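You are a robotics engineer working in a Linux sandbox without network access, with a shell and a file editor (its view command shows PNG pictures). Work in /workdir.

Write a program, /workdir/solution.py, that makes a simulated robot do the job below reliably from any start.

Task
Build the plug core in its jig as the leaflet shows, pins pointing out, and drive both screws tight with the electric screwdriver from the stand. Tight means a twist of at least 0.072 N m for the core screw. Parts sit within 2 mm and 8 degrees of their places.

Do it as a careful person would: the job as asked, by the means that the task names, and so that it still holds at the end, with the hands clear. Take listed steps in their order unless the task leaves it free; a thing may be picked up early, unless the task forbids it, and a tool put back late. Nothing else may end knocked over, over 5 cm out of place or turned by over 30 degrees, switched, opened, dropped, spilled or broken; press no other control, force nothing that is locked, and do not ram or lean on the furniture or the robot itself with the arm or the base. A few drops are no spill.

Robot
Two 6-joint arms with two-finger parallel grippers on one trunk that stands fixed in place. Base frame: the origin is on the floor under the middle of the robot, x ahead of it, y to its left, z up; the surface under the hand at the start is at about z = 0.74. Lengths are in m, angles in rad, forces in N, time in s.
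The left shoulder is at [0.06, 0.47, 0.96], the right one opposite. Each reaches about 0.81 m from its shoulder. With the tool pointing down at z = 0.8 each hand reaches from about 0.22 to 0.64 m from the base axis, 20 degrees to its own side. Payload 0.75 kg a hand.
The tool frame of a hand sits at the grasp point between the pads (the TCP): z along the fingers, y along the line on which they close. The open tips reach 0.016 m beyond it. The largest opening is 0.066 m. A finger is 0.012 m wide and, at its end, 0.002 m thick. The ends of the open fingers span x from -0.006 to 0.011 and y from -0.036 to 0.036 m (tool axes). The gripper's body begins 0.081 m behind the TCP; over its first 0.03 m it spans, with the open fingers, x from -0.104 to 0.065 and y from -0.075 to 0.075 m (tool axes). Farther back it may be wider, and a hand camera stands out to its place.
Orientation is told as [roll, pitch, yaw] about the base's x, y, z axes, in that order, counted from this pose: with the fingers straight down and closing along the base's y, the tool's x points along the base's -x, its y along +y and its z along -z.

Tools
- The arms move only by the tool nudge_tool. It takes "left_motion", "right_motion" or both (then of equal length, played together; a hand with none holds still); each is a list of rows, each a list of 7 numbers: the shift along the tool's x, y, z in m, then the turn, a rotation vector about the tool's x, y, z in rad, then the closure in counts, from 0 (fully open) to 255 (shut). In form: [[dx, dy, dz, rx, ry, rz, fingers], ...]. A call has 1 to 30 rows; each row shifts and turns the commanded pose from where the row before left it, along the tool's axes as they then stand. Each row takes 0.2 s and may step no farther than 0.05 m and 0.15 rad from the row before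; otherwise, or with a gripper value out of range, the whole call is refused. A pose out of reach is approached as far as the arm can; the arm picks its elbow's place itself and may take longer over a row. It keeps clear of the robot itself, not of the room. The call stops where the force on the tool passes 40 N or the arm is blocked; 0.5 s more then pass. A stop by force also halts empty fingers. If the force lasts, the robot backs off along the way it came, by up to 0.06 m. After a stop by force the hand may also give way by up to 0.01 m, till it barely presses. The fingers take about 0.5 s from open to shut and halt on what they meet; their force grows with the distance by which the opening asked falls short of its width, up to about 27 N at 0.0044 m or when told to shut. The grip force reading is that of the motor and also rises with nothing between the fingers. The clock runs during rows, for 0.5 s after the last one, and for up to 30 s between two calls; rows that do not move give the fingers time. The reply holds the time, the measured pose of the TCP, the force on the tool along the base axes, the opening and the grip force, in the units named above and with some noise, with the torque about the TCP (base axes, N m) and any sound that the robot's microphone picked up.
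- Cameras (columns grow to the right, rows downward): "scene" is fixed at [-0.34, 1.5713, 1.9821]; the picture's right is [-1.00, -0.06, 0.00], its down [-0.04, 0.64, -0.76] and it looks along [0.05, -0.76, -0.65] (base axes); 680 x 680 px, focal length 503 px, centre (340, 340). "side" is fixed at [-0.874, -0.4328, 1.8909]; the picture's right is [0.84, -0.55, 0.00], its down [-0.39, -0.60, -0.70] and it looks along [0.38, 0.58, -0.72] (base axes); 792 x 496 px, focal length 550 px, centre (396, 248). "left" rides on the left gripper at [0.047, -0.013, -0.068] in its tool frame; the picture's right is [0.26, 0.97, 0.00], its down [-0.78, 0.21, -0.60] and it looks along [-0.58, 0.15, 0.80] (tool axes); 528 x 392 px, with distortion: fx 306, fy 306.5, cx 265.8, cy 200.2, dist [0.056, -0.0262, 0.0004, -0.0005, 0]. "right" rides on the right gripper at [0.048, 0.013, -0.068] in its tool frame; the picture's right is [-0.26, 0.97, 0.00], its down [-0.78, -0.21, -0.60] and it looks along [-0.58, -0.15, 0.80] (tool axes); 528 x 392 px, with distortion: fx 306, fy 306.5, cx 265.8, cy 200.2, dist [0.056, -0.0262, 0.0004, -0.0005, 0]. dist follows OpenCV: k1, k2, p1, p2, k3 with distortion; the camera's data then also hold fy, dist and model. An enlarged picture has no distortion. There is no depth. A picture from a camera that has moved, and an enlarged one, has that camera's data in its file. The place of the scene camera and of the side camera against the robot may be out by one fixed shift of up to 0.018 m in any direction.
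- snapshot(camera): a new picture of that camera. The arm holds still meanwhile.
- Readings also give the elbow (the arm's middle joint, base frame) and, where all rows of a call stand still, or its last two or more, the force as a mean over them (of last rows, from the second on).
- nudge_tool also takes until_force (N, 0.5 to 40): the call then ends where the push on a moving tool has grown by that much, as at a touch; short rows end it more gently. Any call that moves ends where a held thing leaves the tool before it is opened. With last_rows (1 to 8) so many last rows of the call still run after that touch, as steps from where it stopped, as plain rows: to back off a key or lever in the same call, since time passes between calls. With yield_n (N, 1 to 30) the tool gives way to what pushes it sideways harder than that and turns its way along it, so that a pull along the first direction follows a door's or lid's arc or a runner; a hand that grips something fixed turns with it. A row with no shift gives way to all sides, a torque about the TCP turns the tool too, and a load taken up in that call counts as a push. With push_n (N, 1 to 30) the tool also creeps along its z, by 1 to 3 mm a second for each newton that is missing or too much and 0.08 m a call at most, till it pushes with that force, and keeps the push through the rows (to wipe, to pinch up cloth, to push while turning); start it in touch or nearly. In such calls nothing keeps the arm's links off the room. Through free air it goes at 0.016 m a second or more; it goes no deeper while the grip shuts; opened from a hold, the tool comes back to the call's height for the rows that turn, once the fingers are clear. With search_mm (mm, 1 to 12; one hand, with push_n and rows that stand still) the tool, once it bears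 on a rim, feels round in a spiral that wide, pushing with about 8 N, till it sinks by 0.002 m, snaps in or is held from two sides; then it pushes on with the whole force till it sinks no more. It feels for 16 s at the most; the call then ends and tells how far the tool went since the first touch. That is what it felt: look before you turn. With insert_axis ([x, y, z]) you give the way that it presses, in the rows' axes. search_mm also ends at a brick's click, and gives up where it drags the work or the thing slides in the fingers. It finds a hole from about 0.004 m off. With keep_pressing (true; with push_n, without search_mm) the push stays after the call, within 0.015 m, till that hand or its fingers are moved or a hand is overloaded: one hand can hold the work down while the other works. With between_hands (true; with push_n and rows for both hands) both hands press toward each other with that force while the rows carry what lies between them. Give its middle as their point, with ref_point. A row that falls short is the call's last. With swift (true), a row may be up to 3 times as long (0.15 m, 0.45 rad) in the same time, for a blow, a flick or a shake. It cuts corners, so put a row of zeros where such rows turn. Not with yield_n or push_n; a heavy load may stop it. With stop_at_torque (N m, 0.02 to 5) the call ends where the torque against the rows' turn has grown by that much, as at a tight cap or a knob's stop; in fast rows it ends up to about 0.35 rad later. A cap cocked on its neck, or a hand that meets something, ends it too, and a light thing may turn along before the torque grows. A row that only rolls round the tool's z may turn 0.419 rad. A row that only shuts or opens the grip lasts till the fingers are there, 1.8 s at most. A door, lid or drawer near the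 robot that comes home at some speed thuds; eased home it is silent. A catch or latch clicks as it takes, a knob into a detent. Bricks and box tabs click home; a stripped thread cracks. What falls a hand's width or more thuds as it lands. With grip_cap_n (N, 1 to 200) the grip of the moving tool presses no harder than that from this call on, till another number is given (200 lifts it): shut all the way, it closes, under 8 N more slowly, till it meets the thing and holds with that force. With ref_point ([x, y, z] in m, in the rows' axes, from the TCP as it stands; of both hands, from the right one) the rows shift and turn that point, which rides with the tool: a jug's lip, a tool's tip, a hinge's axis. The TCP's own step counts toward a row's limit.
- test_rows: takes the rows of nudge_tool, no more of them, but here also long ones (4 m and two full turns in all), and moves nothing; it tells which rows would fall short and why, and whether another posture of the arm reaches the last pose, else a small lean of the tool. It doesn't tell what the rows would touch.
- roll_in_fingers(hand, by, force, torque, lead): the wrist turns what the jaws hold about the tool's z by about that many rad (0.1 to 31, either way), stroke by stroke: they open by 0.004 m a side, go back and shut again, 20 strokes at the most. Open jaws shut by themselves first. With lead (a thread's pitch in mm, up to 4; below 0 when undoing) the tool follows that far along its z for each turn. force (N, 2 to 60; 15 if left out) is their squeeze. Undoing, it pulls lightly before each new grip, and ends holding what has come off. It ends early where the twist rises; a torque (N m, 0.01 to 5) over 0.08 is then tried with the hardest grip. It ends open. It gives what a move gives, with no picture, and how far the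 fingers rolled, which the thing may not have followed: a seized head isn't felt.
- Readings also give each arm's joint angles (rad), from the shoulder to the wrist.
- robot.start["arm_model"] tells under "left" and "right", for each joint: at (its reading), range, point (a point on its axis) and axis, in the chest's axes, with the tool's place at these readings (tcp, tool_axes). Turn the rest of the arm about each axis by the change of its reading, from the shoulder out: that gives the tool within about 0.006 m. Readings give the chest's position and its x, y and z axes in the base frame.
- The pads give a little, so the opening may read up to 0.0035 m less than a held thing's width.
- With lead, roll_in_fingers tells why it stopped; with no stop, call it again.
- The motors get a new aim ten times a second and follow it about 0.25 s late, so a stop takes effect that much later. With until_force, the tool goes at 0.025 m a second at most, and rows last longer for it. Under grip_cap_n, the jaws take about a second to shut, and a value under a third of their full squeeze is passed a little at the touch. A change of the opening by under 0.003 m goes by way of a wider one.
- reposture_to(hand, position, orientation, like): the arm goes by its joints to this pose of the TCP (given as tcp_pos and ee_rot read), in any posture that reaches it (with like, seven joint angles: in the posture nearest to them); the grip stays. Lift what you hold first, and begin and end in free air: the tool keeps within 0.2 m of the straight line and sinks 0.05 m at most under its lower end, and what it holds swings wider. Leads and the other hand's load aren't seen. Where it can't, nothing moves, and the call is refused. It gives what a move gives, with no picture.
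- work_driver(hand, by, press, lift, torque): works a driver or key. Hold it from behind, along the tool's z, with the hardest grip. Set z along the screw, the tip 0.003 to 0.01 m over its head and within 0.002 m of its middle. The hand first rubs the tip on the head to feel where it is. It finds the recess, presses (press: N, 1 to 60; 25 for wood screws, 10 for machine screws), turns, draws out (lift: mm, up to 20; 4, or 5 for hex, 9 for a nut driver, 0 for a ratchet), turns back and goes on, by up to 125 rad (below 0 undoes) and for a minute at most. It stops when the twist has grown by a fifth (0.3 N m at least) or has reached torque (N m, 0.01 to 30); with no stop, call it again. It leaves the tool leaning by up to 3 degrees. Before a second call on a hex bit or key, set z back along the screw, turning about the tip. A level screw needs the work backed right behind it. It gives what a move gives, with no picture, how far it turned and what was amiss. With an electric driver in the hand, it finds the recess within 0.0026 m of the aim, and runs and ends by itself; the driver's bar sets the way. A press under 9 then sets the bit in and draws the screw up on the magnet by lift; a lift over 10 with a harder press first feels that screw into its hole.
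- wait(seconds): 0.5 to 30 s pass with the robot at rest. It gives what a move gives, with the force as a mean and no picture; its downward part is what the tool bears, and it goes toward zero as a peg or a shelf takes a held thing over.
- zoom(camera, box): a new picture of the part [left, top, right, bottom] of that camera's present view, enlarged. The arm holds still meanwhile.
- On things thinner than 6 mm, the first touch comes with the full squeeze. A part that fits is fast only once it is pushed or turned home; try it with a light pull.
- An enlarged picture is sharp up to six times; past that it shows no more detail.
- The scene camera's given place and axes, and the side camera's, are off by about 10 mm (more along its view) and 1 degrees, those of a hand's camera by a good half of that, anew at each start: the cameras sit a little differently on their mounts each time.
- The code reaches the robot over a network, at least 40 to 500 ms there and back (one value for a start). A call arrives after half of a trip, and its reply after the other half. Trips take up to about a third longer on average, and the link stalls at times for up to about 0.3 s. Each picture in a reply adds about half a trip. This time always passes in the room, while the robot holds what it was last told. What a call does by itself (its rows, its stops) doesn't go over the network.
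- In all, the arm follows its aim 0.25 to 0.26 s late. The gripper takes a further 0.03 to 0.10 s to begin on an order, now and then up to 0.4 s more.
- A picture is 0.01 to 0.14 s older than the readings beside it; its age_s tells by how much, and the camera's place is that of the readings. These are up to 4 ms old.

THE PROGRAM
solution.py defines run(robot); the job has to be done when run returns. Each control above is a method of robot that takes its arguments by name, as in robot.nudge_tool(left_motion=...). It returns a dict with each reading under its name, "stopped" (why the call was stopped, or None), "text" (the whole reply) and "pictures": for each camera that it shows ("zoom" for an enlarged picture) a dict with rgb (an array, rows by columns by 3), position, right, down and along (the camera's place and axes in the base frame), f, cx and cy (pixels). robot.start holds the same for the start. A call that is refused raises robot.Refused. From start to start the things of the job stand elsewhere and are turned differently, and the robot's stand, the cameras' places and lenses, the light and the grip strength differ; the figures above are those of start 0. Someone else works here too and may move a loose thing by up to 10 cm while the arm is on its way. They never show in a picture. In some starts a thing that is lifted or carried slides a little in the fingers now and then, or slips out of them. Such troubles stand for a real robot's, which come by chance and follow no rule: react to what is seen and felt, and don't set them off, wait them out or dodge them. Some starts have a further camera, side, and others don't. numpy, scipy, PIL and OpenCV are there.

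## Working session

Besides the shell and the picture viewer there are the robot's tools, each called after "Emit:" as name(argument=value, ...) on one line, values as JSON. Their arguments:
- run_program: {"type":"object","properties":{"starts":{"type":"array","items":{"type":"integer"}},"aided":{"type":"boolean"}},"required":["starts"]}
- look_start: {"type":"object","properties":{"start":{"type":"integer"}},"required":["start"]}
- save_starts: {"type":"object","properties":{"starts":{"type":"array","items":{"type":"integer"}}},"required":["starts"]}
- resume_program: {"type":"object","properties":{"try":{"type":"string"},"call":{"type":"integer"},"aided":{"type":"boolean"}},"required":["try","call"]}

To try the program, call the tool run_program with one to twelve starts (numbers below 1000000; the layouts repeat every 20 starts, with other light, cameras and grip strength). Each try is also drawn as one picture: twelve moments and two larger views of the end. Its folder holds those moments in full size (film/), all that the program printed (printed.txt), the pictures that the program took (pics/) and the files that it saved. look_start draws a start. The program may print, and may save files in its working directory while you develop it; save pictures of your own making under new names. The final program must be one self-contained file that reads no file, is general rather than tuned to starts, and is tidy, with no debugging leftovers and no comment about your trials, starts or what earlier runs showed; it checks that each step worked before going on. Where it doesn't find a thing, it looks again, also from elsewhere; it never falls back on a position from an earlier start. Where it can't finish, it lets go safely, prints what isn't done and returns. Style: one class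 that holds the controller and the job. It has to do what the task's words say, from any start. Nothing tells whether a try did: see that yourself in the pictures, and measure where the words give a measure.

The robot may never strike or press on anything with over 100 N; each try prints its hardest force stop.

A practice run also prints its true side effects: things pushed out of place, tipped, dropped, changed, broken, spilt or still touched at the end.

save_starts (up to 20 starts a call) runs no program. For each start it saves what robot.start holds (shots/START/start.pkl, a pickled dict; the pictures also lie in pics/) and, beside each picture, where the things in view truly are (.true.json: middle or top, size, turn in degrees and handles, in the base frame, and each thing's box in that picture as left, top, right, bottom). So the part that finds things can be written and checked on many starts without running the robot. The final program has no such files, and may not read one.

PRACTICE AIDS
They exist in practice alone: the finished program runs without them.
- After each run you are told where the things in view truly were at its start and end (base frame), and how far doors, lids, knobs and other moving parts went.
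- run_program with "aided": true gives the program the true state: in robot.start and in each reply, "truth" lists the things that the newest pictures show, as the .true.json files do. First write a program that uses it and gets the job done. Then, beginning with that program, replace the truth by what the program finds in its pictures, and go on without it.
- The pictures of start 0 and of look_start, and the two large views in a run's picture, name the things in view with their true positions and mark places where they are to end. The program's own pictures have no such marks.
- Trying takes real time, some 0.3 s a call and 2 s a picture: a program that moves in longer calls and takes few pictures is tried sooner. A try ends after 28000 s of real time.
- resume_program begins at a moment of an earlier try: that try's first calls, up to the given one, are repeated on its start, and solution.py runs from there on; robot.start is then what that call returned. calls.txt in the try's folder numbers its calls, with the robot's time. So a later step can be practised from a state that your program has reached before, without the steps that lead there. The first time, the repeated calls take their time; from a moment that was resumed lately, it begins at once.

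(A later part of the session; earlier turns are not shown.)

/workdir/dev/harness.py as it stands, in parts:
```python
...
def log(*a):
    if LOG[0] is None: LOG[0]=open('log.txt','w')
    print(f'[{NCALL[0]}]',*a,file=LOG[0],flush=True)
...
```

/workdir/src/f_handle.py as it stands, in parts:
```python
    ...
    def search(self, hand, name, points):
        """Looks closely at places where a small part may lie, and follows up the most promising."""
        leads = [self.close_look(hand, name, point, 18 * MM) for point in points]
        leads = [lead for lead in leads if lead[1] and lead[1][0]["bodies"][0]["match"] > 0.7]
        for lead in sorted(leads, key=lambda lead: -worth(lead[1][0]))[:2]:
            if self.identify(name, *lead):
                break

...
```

```bash
cd /workdir && sed -n 283,372p src/e_job.py; cat dev/harness.py dev/full.py dev/drop.py dev/hold.py dev/st.py dev/ed.py lg
```

```text
        best = (-np.inf, None)
        for rise, pull in sorted(itertools.product((0, 0.03, 0.06, 0.1, 0.15, 0.21, 0.28), (0, 0.05, 0.11)), key=sum):
            level = min(start[2, 3], goal[2, 3]) + rise
            up, down = (self.joints_for(hand, np.array([raised(pose, share * max(level - pose[2, 3], 0))
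                                                        for share in (0, 0.33, 0.67, 1)])) for pose in (start, goal))
            middle = forward(hand, (up[-1] + down[-1]) / 2)
            middle = backward(hand, shifted(middle, pull * unit((SHOULDERS[hand] - middle[:3, 3]) * (1, 0.3, 0))))
            corners = np.vstack([up, np.r_[middle[:3], (up[-1, 3:] + down[-1, 3:]) / 2], down[::-1]])
            corners[1:-1] = np.clip(corners[1:-1], LOWEST - 0.1, HIGHEST + 0.03)
            effort = np.r_[0, np.cumsum(length(np.diff(corners, axis=0) / (0.07, 0.07, 0.12, 0.14, 0.14, 0.14)))]
            eased = np.sin(np.linspace(0, np.pi / 2, int(1.3 * effort[-1]) + 4)[1:]) ** 2 * effort[-1]
            route, probes = (np.stack([np.interp(marks, effort, column) for column in corners.T], 1)
                             for marks in (eased, np.arange(0, effort[-1] + 0.2, 0.2)))
            poses = np.array([true_pose(hand, joints, errors) for joints in probes])
            tight, wide = (np.min([self.clearance(hand, poses, self.opening(hand), maps[k:])]
                                  + [headroom(maps[2 * k], poses, points) for points in load], 0) for k in (0, 1))
            from_ends = np.min([length(poses[:, :3, 3] - end[:3, 3]) + 0.1 * length(poses[:, :3, 0] - end[:3, 0])
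                                for end in (start, goal)], 0)
            score = (10 * np.minimum(tight - min(tight[0], 0), 0).min()
                     + np.minimum(wide - 0.012, 0)[from_ends > 0.03].sum() / 100)
            best = max(best, (score, route), key=lambda option: option[0])
            if score == 0:
                break
        return best[1]

    def travel(self, hand, goal):
        other = HANDS[hand == "left"]
        if other not in self.parked and other not in self.base.values():
            self.park(other)
        self.parked.discard(hand)
        self.restart(self.slots[hand][14:], 0, ARM_DOUBT[14:])
        route = self.route_to(hand, goal)
        self.steer(hand, [*route, route[-1]])

    def park(self, hand):
        self.steer(hand, self.route_to(hand, hand_pose((0.3, SHOULDERS[hand][1] * 1.12, 1.03), 0, 0)))
        self.parked.add(hand)

    # ------------------------------------------------------------ looking

    def picture(self, hand, centre=None, radius=0.0):
        """A picture of the hand's camera, enlarged to a ball round `centre` if that is given."""
        lens = self.robot.start["pictures"][hand]
        size = full = np.array(lens["rgb"].shape[1::-1])
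        corner = np.zeros(2)
        if centre is not None:
            point = apply(inverse(self.camera(hand)), centre)
            size = full * np.clip(2 * radius / max(point[2], NEAR) * lens["f"] / full[1], 1 / 6, 1)
            corner = np.clip(project(as_picture(lens), point) - size / 2, 0, full - size)
        shot = self.robot.zoom(camera=hand, box=np.r_[corner, corner + size].astype(int).tolist())["pictures"]["zoom"]
        axes = Rotation.from_matrix(np.c_[shot["right"], shot["down"], shot["along"]]).as_matrix()
        camera = frame(axes, shot["position"])
        self.nominal_mount.setdefault(hand, inverse(forward(hand, self.joints[hand])) @ camera)
        self.joints[hand] = backward(hand, camera @ inverse(self.nominal_mount[hand]))
        return as_picture(shot)

    def scene(self, hand, doubts):
        """Bodies and groups as the camera should see them; a free-standing thing doubted carries all that stand."""
        to_camera = inverse(self.camera(hand))
        bodies = [{"name": "fingers", "model": fingers_shape(self.opening(hand)), "pose": inverse(self.mount[hand]),
                   "groups": [], "fitted": False}]
        groups, anchor = dict.fromkeys(doubts), [name for name in doubts if not self.base[name]]
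        for name in self.base:
            pose, stack = to_camera @ self.pose_of(name), self.stack_under(name)
            carriers = [other for other in doubts if other in stack or other in anchor and hand not in stack]
            bodies.append({"name": name, "model": SHAPES[kind_of(name)], "pose": pose, "groups": carriers,
                           "fitted": name in doubts, "match": 0.0, "shown": 0.0})
            if name in doubts:
                pivot, step = pose, np.zeros(6)
                if self.socket[name] is not None:
                    step = step_between(self.socket[name], self.local[name])
                elif self.base[name] == hand:
                    pivot = facing(apply(bodies[0]["pose"], PAD), bodies[0]["pose"][:3, 1])
                elif self.base[name]:
                    pivot = facing(apply(to_camera, self.middle_of(name)))
                else:
                    pivot = pose @ inverse(self.local[name])
                groups[name] = {"pose": pivot, "spread": doubts[name], "step": step, "groups": carriers}
        return bodies, groups

    def study(self, hand, picture, doubts):
        """Fits the doubted things to a picture and notes their poses; returns how well those seen match.

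        If the first is a free-standing thing, it is the mark by which the arm's readings are corrected.
        """
        bodies, groups = track(picture, *self.scene(hand, doubts))
        seen = {body["name"]: body["match"] for body in bodies if body["fitted"] and body["shown"] > 60
                and body["match"] > (0.7 if body["name"] in POCKETS else 0.55)}
        poses = {hand: inverse(self.mount[hand]), **{body["name"]: body["pose"] for body in bodies}}
        for name, group in groups.items():
# ---- development harness (not part of the final program)
import pickle, time, os, traceback
np.set_printoptions(precision=2,suppress=True,linewidth=200)
LOG=[None]; LAST=[None]; NCALL=[0]; JOB=[None]
def log(*a):
    if LOG[0] is None: LOG[0]=open('log.txt','w')
    print(f'[{NCALL[0]}]',*a,file=LOG[0],flush=True)
def ps(T): return '(%.1f %.1f %.1f | %.1f %.1f %.1f)'%(*(T[:3,3]*1000),*Rotation.from_matrix(T[:3,:3]).as_euler('xyz',degrees=True))
def ss(v): return '(%.1f %.1f %.1f | %.1f %.1f %.1f)'%tuple(v/spread(1,1,1,1,1,1))
class Counted:
    def __init__(s,r): s.r=r; s.start=r.start; s.Refused=r.Refused; s.moves=[]
    def __getattr__(s,n):
        def f(**k):
            out=getattr(s.r,n)(**k); NCALL[0]+=1
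            if out.get('stopped'): log('STOPPED',out['stopped'])
            t=out['text']
            for key in ('heard','sound','microphone'):
                if key in t.lower(): i=t.lower().find(key); log('SOUND',t[max(0,i-30):i+120].replace('\n',' ')); break
            if out.get('truth'):
                for q in out['truth']: TRUTH[q['name']]=q
                TRUTH['all']=out['truth']
            return out
        return f
TRUTH={}
_track=track
def track(picture,bodies,groups):
    out=_track(picture,bodies,groups); TRACKS.append((picture,bodies,groups,out)); return out
TRACKS=[]; GUESS=[]; _worth=worth
def worth(g): GUESS.append(g); return _worth(g)
def dump(tag):
    if not TRACKS: return ''
    picture,bodies,groups,out=max(TRACKS,key=lambda t:evidence(t[3][0])); TRACKS.clear()
    key=lambda m: next((k for k,v in SHAPES.items() if v is m),None) or float(np.min(abs(m['points'][:,1]))*2000-.4)
    strip=lambda B:[{**{k:v for k,v in b.items() if k!='edges'},'model':key(b['model'])} for b in B]
    with open('fits.pkl','ab') as f: pickle.dump(dict(n=NCALL[0],tag=tag,png=cv2.imencode('.jpg',picture['rgb'].astype('u1'),[1,97,cv2.IMWRITE_JPEG_SAMPLING_FACTOR,cv2.IMWRITE_JPEG_SAMPLING_FACTOR_444])[1],f=picture['f'],centre=picture['centre'],bodies=strip(bodies),groups=groups,out=strip(out[0])),f)
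    return ' '.join('%s %.2f/%d %s'%(b['name'],b['match'],b['shown'],ss(out[1][b['name']]['step'])) for b in out[0] if b['fitted'] and b['shown']>0)
class Dev(PlugCoreJob):
    def study(s,hand,picture,doubts,*a,**k):
        TRACKS.clear(); r=super().study(hand,picture,doubts,*a,**k); log('  study',hand[0],dump('study')); return r
    def recognise(s,hand,wide,votes,point,name):
        TRACKS.clear(); t=time.process_time(); r=super().recognise(hand,wide,votes,point,name); log('  recognise',hand[0],name,point[:2]*1000,r,dump('recognise'),'%.1fs'%(time.process_time()-t)); return r
    def close_look(s,hand,name,point,reach):
        t=time.process_time(); look,g=super().close_look(hand,name,point,reach); TRACKS.clear()
        log('  close',hand[0],name,point*1000,[('F' if q['rest'] is not None else 'L')+'%.2f/%d'%(q['bodies'][0]['match'],q['bodies'][0]['shown']) for q in g[:3]],'%.1fs'%(time.process_time()-t))
        B=look['bodies']+(g[0]['bodies'] if g else []); TRACKS.append((look,B,{},(B,{'sought':{'step':np.zeros(6)}}))); dump('close'); s.checkpoint('close',name=name,point=point,hand=hand,reach=reach); return look,g
    def identify(s,name,look,guesses):
        t=time.process_time(); GUESS.clear(); r=super().identify(name,look,guesses); TRACKS.clear()
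        G=sorted({id(g):g for g in GUESS if len(g['bodies'])>1}.values(),key=_worth,reverse=True); mid=SHAPES[kind_of(name)]['points']; mid=(mid.max(0)+mid.min(0))/2
        log(' IDENT',name,r,'%.0fs'%(time.process_time()-t),*['%s%d %s %s t%.0f;'%('F' if g['rest'] is not None else 'L',_worth(g),np.array([b['match'] for b in g['bodies']]),(apply(g['pose'],mid)*1000).round(),np.arccos(np.clip(g['pose'][2,2],-1,1))/DEG) for g in G[:2]],
            'TRUE',[(*[round(v*1000) for v in q['centre']],q.get('tilt')) for q in TRUTH.get('all',[]) if q['name'].endswith(kind_of(name))]); return r
    def find_mount(s,hand):
        TRACKS.clear(); r=super().find_mount(hand); log('mount',hand,[('%.2f'%t[3][0][0]['match'],ss(t[3][1]['fingers']['step'])) for t in TRACKS]); dump('mount'); return r
    def send(s,hand,aims,**k):
        r=super().send(hand,aims,**k)
        with open('moves.pkl','ab') as f: pickle.dump(dict(n=NCALL[0],hand=hand,rows=len(aims),aim=s.aim[hand],u=s.joints[hand],tool=s.tool(hand),bias=s.bias[hand],F=s.reading[hand+'_contact_force'],M=s.reading[hand+'_ft_torque'],w=s.opening(hand),t=s.reading['time_s'],held=[n for n,b in s.base.items() if b==hand]),f)
        return r
    def approach(s,hand,goal,point=TIP,*a,**k):
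        n=NCALL[0]; r=super().approach(hand,goal,point,*a,**k); log('  approach',NCALL[0]-n,ss(gap_between(s.tool(hand),goal,point))); return r
    def travel(s,hand,goal):
        r=super().travel(hand,goal); log(' travel',hand[0],s.joints[hand],ss(gap_between(s.tool(hand),goal,TIP))); return r
    def where(s,hand):
        n=next((n for n,b in s.base.items() if b==hand and n in SEATS and SEATS[n][0] in s.base),None)
        return ss(step_between(s.over_seat(n,0),s.pose_of(n))) if n else ''
    def stir(s,hand,poses,radii,point=TIP):
        super().stir(hand,poses,radii,point); log('    stir',s.where(hand),s.force(hand),'%.1f'%s.load[hand])
    def lower(s,hand,goal,point=TIP,*a,**k):
        n=NCALL[0]; r=super().lower(hand,goal,point,*a,**k); log('  lower',NCALL[0]-n,ss(gap_between(s.tool(hand),goal,point)),s.force(hand),s.where(hand)); return r
    def learn(s,*a):
        super().learn(*a)
        if s.oddness>25: log('  odd',a[1],'%.0f'%s.oddness)
    def plan_grip(s,name):
        t=time.process_time(); r=super().plan_grip(name); log('PLAN',name,r[0],'lean %.0f'%(np.arcsin((s.pose_of(name)@r[1])[2,0])/DEG),r[2:],'at',ps(s.pose_of(name)),s.base[name],'%.1fs'%(time.process_time()-t)); return r
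    def put_down(s,name,hand):
        log('PUT DOWN',name); super().put_down(name,hand); log(' put at',s.last_seen[name]*1000)
    def feel_in(s,name,hand,dip):
        log(' FEEL',name,dip); return super().feel_in(name,hand,dip)
    def sees_held(s,name,*a):
        r=super().sees_held(name,*a); log('  held',r,s.where(s.base[name])); return r
    def pinch(s,hand,name,grip,width):
        try: super().pinch(hand,name,grip,width)
        finally: log('  pinch',name,width,'%.1f'%s.opening(hand))
    def sits_right(s,hand,name):
        r=super().sits_right(hand,name); log(' SITS',name,r); return r
    def probe(s,tag):
        hand=s.base['driver']; p=s.picture(hand,apply(s.pose_of('driver'),(0,0,.003)),.012)
        B,G=s.scene(hand,{'driver':HELD}); TRACKS.clear(); TRACKS.append((p,B,G,(B,G))); dump(tag)
        log('S',tag,min(((s.pose_of('driver')[:3,3]-s.head_of(n))*1000 for n in SCREWS),key=length),s.reading[hand+'_contact_force'],[(q.get('pivot') or q['centre'],q.get('tilt'),q.get('yaw',q.get('now'))) for q in TRUTH.get('all',[]) if q['name'].endswith(('screw','shaft','driver'))])
    def persist(s,step,*a):
        def wrapped_step(*a):
            try: return step(*a)
            except InterruptedError as e: log('MISHAP',e); s.checkpoint('mishap'); raise
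        log('STEP',step.__name__,*a); r=super().persist(wrapped_step,*a); s.checkpoint(step.__name__); return r
    def checkpoint(s,tag,**extra):
        if tag in('fit','mishap','failed'): log('TRUTH',[(q['name'][-7:],*[round(v*1000) for v in q['centre']],q.get('yaw'),q.get('tilt')) for q in TRUTH.get('all',[]) if abs(q['centre'][1])<.46 and not q['name'].endswith(('leaflet','shaft',': o'))])
        log('CHECKPOINT',tag,'t=%.0f'%s.reading['time_s']); d={k:v for k,v in s.__dict__.items() if k not in('robot','overviews')}; d['reading']={k:v for k,v in s.reading.items() if k!='pictures'}
        d['lens']={h:dict(s.robot.start['pictures'][h],rgb=np.zeros((392,528,0))) for h in HANDS}
        d['extra']=extra; d['truth']=TRUTH.get('all'); pickle.dump(d,open(f'state{NCALL[0]}.pkl','wb'))
    @classmethod
    def resume(cls,robot,run,n):
        s=cls.__new__(cls); d=pickle.load(open(f'/workdir/runs/{run}/state{n}.pkl','rb')); s.robot=Counted(robot); s.robot.start=dict(robot.start,pictures=d.pop('lens')); s.__dict__.update(d); s.overviews=[]; NCALL[0]=n; s.done=[k for k in SEATS if s.base.get(k)==SEATS[k][0]]; return s
    def report(s):
        for n in s.base: log('MAP',n,s.base[n],ps(s.pose_of(n)))
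        for h in HANDS: log('ERR',h,s.estimate[s.slots[h]][:8]/DEG,ss(s.estimate[s.slots[h]][8:14]),'bias',s.bias[h]*1000)
class Limited(Dev):
    def travel(s,*a):
        if time.time()-T0>2400: raise RuntimeError('dev time limit')
        return super().travel(*a)
T0=time.time()
def run(robot):
    j=Limited(Counted(robot))
    try: j.work(); log('FINISHED')
    except Exception: log('FAILED',traceback.format_exc()); print(traceback.format_exc()[-100:]); j.checkpoint('failed')
    j.report()
class Dropper(Dev):
    """dev only: lets each small part fall once somewhere between its place and the seat"""
    dropped=None
    def insert(s,name,hand):
        if s.dropped is None: s.dropped=set(); s.rng=np.random.default_rng(int(abs(s.estimate).sum()*1e6)%99991)
        if name not in s.dropped and s.rng.random()<0.5:
            k=min(1,s.rng.uniform(0.05,1.2)); to=s.over_seat(name,0)[:3,3]+np.r_[s.rng.normal(0,.012,2),0]
            for f in (1,.7,.4,0):
                g=shifted(s.tool(hand),f*k*(to-s.middle_of(name))*(1,1,0)+UP*.012)
                if np.isfinite(s.reach_costs(hand,g[None],s.opening(hand),s.obstacles())[0]): break
            s.dropped.add(name); s.travel(hand,g); log('DROP',name,s.middle_of(name)*1000); s.set_fingers(hand,OPEN); s.set_fingers(hand,0); raise InterruptedError('dropped '+name)
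        s.dropped.add(name)
        return super().insert(name,hand)
    def travel(s,*a):
        if time.time()-T0>2100: raise RuntimeError('dev time limit')
        return super().travel(*a)
T0=time.time()
def run(robot):
    j=Dropper(Counted(robot))
    try: j.work(); log('FINISHED')
    except Exception: log('FAILED',traceback.format_exc()); print(traceback.format_exc()[-100:]); j.checkpoint('failed')
    j.report()
import sys; sys.path[:0]=['/workdir','/workdir/dev']
from wire import *
import time
T=[]
for arg in sys.argv[1:]:
    r,name,ns=arg.split(':'); F=fits(rd(r)); name=name.replace('_',' ')
    for n in map(int,ns.split(',')):
        e=[e for e in F if e['n']==n][0]; p=pic(e)
        B=[dict(a if a['name']==name else b,groups=[name]*(a['name']==name),fitted=a['name']==name) for a,b in zip(unstrip(e['bodies']),unstrip(e['out']))]
        G={name:dict(e['groups'][name],spread=S.HELD if name!='driver' else S.spread(3,.3,3,.3,3,.5),groups=[name])}; S.DEBUG.clear(); t=time.time()
        b=S.fit_in_fingers(p,B,G,name); D=sorted(S.DEBUG,key=lambda d:-d[1]); U=[]
        for d in D:
            if all(abs(d[2][4]-u[2][4])>.04 or abs(d[2][0]-u[2][0])>.001 for u in U): U.append(d)
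        print(r,name,n,'%.1fs'%(time.time()-t),*['%.0f %+.1f/%+.1f/%+.0f m%.2f;'%(d[1],d[2][0]*1e3,d[2][2]*1e3,d[2][4]/S.DEG,d[3]) for d in [S.DEBUG[0]]+U[:4]])
        T+=wire(p,b,'%s %d %.2f'%(r,n,b['match'])) if name!='driver' else [cv2.resize(draw(p,[B[0],b]),(260,260))]*2
save(T,6)
import sys; sys.path[:0]=['/workdir/dev']
from mv import *
def state(r,n):
    j=S.PlugCoreJob.__new__(S.PlugCoreJob); j.__dict__.update(pickle.load(open(rd(r)+f'/state{n}.pkl','rb'))); return j
def flat(e,T,xr,yr,s,tick=10):
    p=pic(e); X,Y=np.meshgrid(np.arange(xr[0],xr[1],1/s),np.arange(yr[1],yr[0],-1/s))
    im=cv2.remap(p['rgb'].astype('u1'),S.project(p,S.apply(T,np.stack([X,Y,0*X],-1)/1000)).astype('f'),None,cv2.INTER_CUBIC)
    for x in range(-200,201,tick):
        for y in range(-200,201,tick): cv2.circle(im,(int(round((x-xr[0])*s)),int(round((yr[1]-y)*s))),2 if x==0==y else 1,(0,255,255),-1)
    return im
def body(e,n): return [b for b in e['out'] if b['name']==n][0]
def sub(f,a,b):
    f='/workdir/'+f; s=open(f).read(); assert s.count(a)==1,(f,s.count(a),a); open(f,'w').write(s.replace(a,b,1))
def span(f,a,b,new):
    f='/workdir/'+f; s=open(f).read(); assert s.count(a)==1,(f,s.count(a),a); i=s.index(a); k=s.index(b,i+1) if b else len(s); open(f,'w').write(s[:i]+new+s[k:])
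A,B,C,D,E,F,G,H='src/a_geom.py src/b_shapes.py src/c_vision.py src/d_arm.py src/e_job.py src/f_handle.py src/g_drive.py dev/harness.py'.split()
#!/bin/bash
# lg RUN_START from to [width] [exclude]
d=$(ls -d /workdir/runs/$(printf %03d ${1%_*})_start${1#*_}); awk -F'[][]' -v a=$2 -v b=$3 '$2>=a && $2<=b' $d/log.txt | grep -v -E "${5:-CHECKPOINT|MAP|TRUTH}" | sed -E 's/ -?0\.0 \| -?0\.0 -?0\.0 /|/g; s/first /1/g; s/second /2/g; s/ \| /|/g; s/\] +/]/' | cut -c1-${4:-170}
```

```bash
cd /workdir && cat dev/heldstat.py; cat > dev/feelstat.py <<'E'
import sys,glob,re,collections
R=collections.defaultdict(list)
for d in sorted(sum([glob.glob(f'/workdir/runs/{r}_start*') for r in sys.argv[1:]],[])):
    try: L=open(d+'/log.txt').read().split('\n')
    except Exception: continue
    for i,l in enumerate(L):
        m=re.search(r'\[(\d+)\]  FEEL (.*) \[',l)
        if not m: continue
        name=m[2]; low=held=st=None; out='-'
        for k in range(i+1,len(L)):
            if 'lower' in L[k] and held is None: low=L[k]
            if 'study' in L[k] and held is None: st=L[k]
            if '  held' in L[k] and held is None: held=L[k]
            if 'SITS' in L[k]:
                out='S' if 'True' in L[k] else 'x'
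                if out=='S': break
            if re.search('FEEL|PUT DOWN|PLAN|STEP',L[k]): break
            if 'MISHAP' in L[k]: out='M'; break
        z=lambda s: float(re.findall(r'\(([^()]*)\|',s)[-1].split()[2]) if s and '|' in s else -99
        mm=re.search(name+r' (\d\.\d\d)/',st or '')
        R[name.split()[-1]].append('%s/%s:%.1f>%.1f m%s%s'%(d.split('start')[1],m[1],z(low),z(held),mm[1][1:] if mm else '?',out))
for k,v in R.items(): print(k,len(v),' '.join(v))
E
python dev/feelstat.py 032; cat src/b_shapes.py | head -40
```

```text
import sys; sys.path[:0]=['/workdir','/workdir/dev']
from ov import *
import re
for d in sorted(glob.glob('/workdir/runs/%s_start*'%sys.argv[1])):
    L=open(d+'/log.txt').read().split('\n'); out=[]; cur=None; last=None
    for l in L:
        m=re.match(r'\[(\d+)\]\s+pinch (.*) \S+ \S+$',l)
        if m: cur=m.group(2); out.append('\n   %s %s:'%(m.group(1),cur[-7:])); continue
        if 'study' in l and cur: last=re.search(re.escape(cur)+r' (\S+)/\d+ \(([^)]*)\)',l)
        if ' held ' in l and last and 'True' in l:
            v=[float(x) for x in last.group(2).replace('|','').split()]; out.append('%s %+.1f/%+.0f;'%(last.group(1)[1:],v[0],v[4]))
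        if 'FEEL' in l: out.append('F')
        if 'STOPPED' in l: out.append('STOP')
    s=' '.join(out).split('\n'); print(d[-12:]); 
    for x in s:
        if re.search(r'/[+-]([3-9]|\d\d);|[+-][2-9]\.\d/|STOP',x) or x.count('F')>1: print(x[:200])
shell 15 27/99:0.1>0.6 m.88S 29/141:1.5>1.5 m.80S 30/104:1.3>1.2 m.83S 31/91:3.2>3.1 m.86S 32/114:2.8>2.9 m.81S 36/112:0.5>0.4 m.84S 41/134:3.0>2.9 m.91S 42/92:1.0>0.9 m.81S 44/142:1.4>1.2 m.81S 46/90:1.4>0.9 m.86S 59/152:5.8>5.7 m.94- 59/169:6.8>6.6 m.92- 59/185:3.8>3.7 m.92- 59/215:4.0>4.0 m.89- 59/231:5.9>5.6 m.85-
fork 21 27/160:0.4>0.4 m.99S 27/228:1.0>1.0 m.89S 29/207:7.2>6.9 m.97- 29/233:1.1>1.1 m.89S 29/290:1.2>1.0 m.85S 30/164:0.6>0.4 m.97S 30/215:1.9>2.0 m.90S 31/153:0.9>0.4 m.97S 31/213:1.7>1.5 m.93S 32/173:1.9>1.8 m.96S 32/220:1.7>1.3 m.78S 36/156:0.7>0.9 m.95S 36/222:0.2>-0.3 m.84S 41/204:0.7>0.3 m.95S 41/255:2.4>2.9 m.95S 42/156:0.4>0.3 m.91S 42/228:3.2>2.8 m.87S 44/198:1.0>1.0 m.97S 44/256:0.0>0.3 m.97S 46/144:2.0>2.3 m.96S 46/203:1.3>1.5 m.92S
divider 13 27/282:9.5>9.4 m.93- 27/301:8.9>9.2 m.93- 27/325:16.0>16.3 m.87- 27/342:14.2>14.4 m.90- 27/358:16.1>16.4 m.80- 29/348:8.3>8.3 m.94- 29/371:2.7>2.7 m.97S 31/369:2.8>2.9 m.95S 36/281:1.3>1.0 m.64S 41/311:2.3>1.2 m.87S 42/297:1.6>1.5 m.91S 44/302:1.0>1.0 m.86S 46/263:1.8>1.7 m.88S
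cutout 5 31/433:2.9>2.5 m.00S 41/366:-0.3>-0.9 m.92S 42/361:3.1>3.2 m.86S 44/365:0.2>0.3 m.98S 46/321:0.7>1.1 m.95S
carrier 9 31/501:1.6>1.3 m.90S 41/418:7.8>7.2 m.87- 41/437:6.5>6.4 m.87- 41/461:6.8>6.6 m.89- 41/490:6.9>6.8 m.88- 41/513:8.7>8.8 m.86- 42/417:2.5>1.5 m.79S 44/422:3.1>3.3 m.90S 46/378:1.8>1.8 m.89S
cover 4 31/570:0.3>0.5 m.91S 42/467:0.4>-0.0 m.75S 44/475:-0.3>0.2 m.87S 46/429:0.8>0.6 m.91S
screw 12 31/625:12.4>12.5 m.95- 31/653:12.7>12.5 m.82- 31/680:0.5>0.4 m.00S 31/740:0.7>0.3 m.00S 42/527:1.2>0.7 m.00S 42/586:12.6>12.5 m.97- 42/605:1.0>0.4 m.00S 44/658:21.7>22.4 m.96- 44/672:8.3>8.4 m.00S 44/722:-0.1>0.0 m.84S 46/486:2.5>2.6 m.87S 46/564:0.3>2.0 m.88S
# ---------------------------------------------------------------- the things of the job

GREEN, BLUE, ORANGE, RED = (62, 110, 88), (60, 105, 220), (225, 100, 55), (205, 45, 40)
BLACK, GREY, STEEL, PALE = (45, 45, 46), (112, 118, 126), (175, 180, 182), (205, 208, 200)
IVORY, BRASS, CHROME = (245, 242, 220), (225, 195, 105), (130, 134, 136)

JIG_FLOOR, SHELL_FLANGE, SHELL_TOP, SLOT_FLOOR, STAND_TOP = 12.0, 8.0, 12.0, 4.0, 70.0
SCREW_HOLE, SCREW_LENGTH, SCREW_TRAVEL = 16.5, 21.0, 4.6
FOOTPRINTS = {"shell": (50, 50), "fork": (22, 4), "divider": (26, 3), "cutout": (8, 12), "carrier": (11, 17),
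              "cover": (50, 50), "screw": (5, 5)}
POCKETS = {"first fork": (-52, 22), "second fork": (0, 22), "divider": (54, 22), "cutout": (-62, -22),
           "carrier": (-22, -22), "first screw": (32, -22), "second screw": (64, -22)}


def kind_of(name):
    return name.split()[-1]


def at(x, y, z):
    return frame(None, np.array([x, y, z]) * MM)


def jig_shape():
    rear = np.vstack([(-14.1, 31.1), box(-36.2, 0, -31.1, 31.1, 5)[5:15], (-14.1, -31.1),
                      arc(25.6, 236.5, 123.5, count=14)])
    corners = box(0, 46.3, -31.1, 31.1, 5)
    front = np.vstack([(14.1, -31.1), corners[15:], corners[:5], (14.1, 31.1), arc(25.6, 56.5, 29.3, count=4),
                       (35.6, 12.5), (35.6, -12.5), arc(25.6, -29.3, -56.5, count=4)])
    return solid(prism(box(-62, 62, -46, 46, 5), 0, JIG_FLOOR, STEEL, wall=GREEN, trust=(0.5, 0, 0)),
                 *[prism(pad, JIG_FLOOR, JIG_FLOOR + 6, IVORY, trust=(1, 0, 0)) for pad in (rear, front)])


def holder_shape():
    pockets = []
    for name, place in POCKETS.items():
        x, y = np.array(FOOTPRINTS[kind_of(name)]) / 2 + 0.8
        pockets.append(((arc(x, count=16) if kind_of(name) == "screw" else box(-x, x, -y, y)) + place, SLOT_FLOOR, 0.5))
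    return solid(prism(box(-82, 82, -41.85, 41.85, 7.8), 0, 10, ORANGE, wall=0.4 * np.array(ORANGE), pockets=pockets))
```

```bash
cd /workdir && grep -n -E "PLAN|PUT DOWN|MISHAP|held|CHECKPOINT" runs/032_start28/log.txt | tail -8 | cut -c1-170; for s in 32 36 30 29; do echo == $s; grep -E "PLAN|PUT DOWN|MISHAP|held|pinch" runs/032_start$s/log.txt | tail -5 | cut -c1-150; done; ls runs/032_start28/*.pkl | tr '\n' ' '
```

```text
87:[56] CHECKPOINT locate t=114
89:[56] CHECKPOINT locate t=114
91:[56] CHECKPOINT locate t=114
93:[56] PLAN shell left lean -6 (np.int64(50), 0) at (318.0 259.5 740.7 | 0.0 0.0 -25.3) None 0.1s
103:[80] PUT DOWN shell
107:[83]   held True (42.3 -123.7 25.9 | -0.2 -0.5 62.1)
132:    log('PUT DOWN',name); super().put_down(name,hand); log(' put at',ps(s.pose_of(name)))
140:[100] CHECKPOINT failed t=176
== 32
[242] PLAN divider right lean 24 (np.int64(26), 0) at (450.7 -83.3 744.1 | 6.1 -0.1 -63.3) holder 11.3s
[264]   pinch divider 26 24.8
[268] PUT DOWN divider
[272]   held True (-41.8 -166.4 21.9 | -4.6 -0.9 30.5)
    log('PUT DOWN',name); super().put_down(name,hand); log(' put at',ps(s.pose_of(name)))
== 36
[316] PLAN cutout right lean 6 (np.int64(8), 0) at (412.5 -77.8 740.0 | 0.0 0.0 -152.6) None 16.2s
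[331]   pinch cutout 8 6.5
[335] PUT DOWN cutout
[338]   held True (133.5 -6.5 21.2 | -1.9 3.5 -89.2)
    log('PUT DOWN',name); super().put_down(name,hand); log(' put at',ps(s.pose_of(name)))
== 30
[238] PLAN divider right lean 1 (np.int64(26), 0) at (366.9 -157.3 744.0 | 0.8 0.0 -115.4) holder 13.0s
[257]   pinch divider 26 24.9
[261] PUT DOWN divider
[264]   held True (99.8 -168.7 20.9 | -0.8 -0.6 -1.1)
    log('PUT DOWN',name); super().put_down(name,hand); log(' put at',ps(s.pose_of(name)))
== 29
[537]   held True (-0.6 -1.0 39.0 | -0.1 10.4 -0.5)
[541]   held False (0.6 -0.6 18.3 | 4.8 6.0 0.4)
[541] PUT DOWN cutout
[544]   held True (55.0 -115.6 23.4 | 0.0 0.9 2.5)
    log('PUT DOWN',name); super().put_down(name,hand); log(' put at',ps(s.pose_of(name)))
runs/032_start28/fits.pkl runs/032_start28/moves.pkl runs/032_start28/state100.pkl runs/032_start28/state31.pkl runs/032_start28/state39.pkl runs/032_start28/state49.pkl runs/032_start28/state51.pkl runs/032_start28/state52.pkl runs/032_start28/state54.pkl runs/032_start28/state56.pkl 
```

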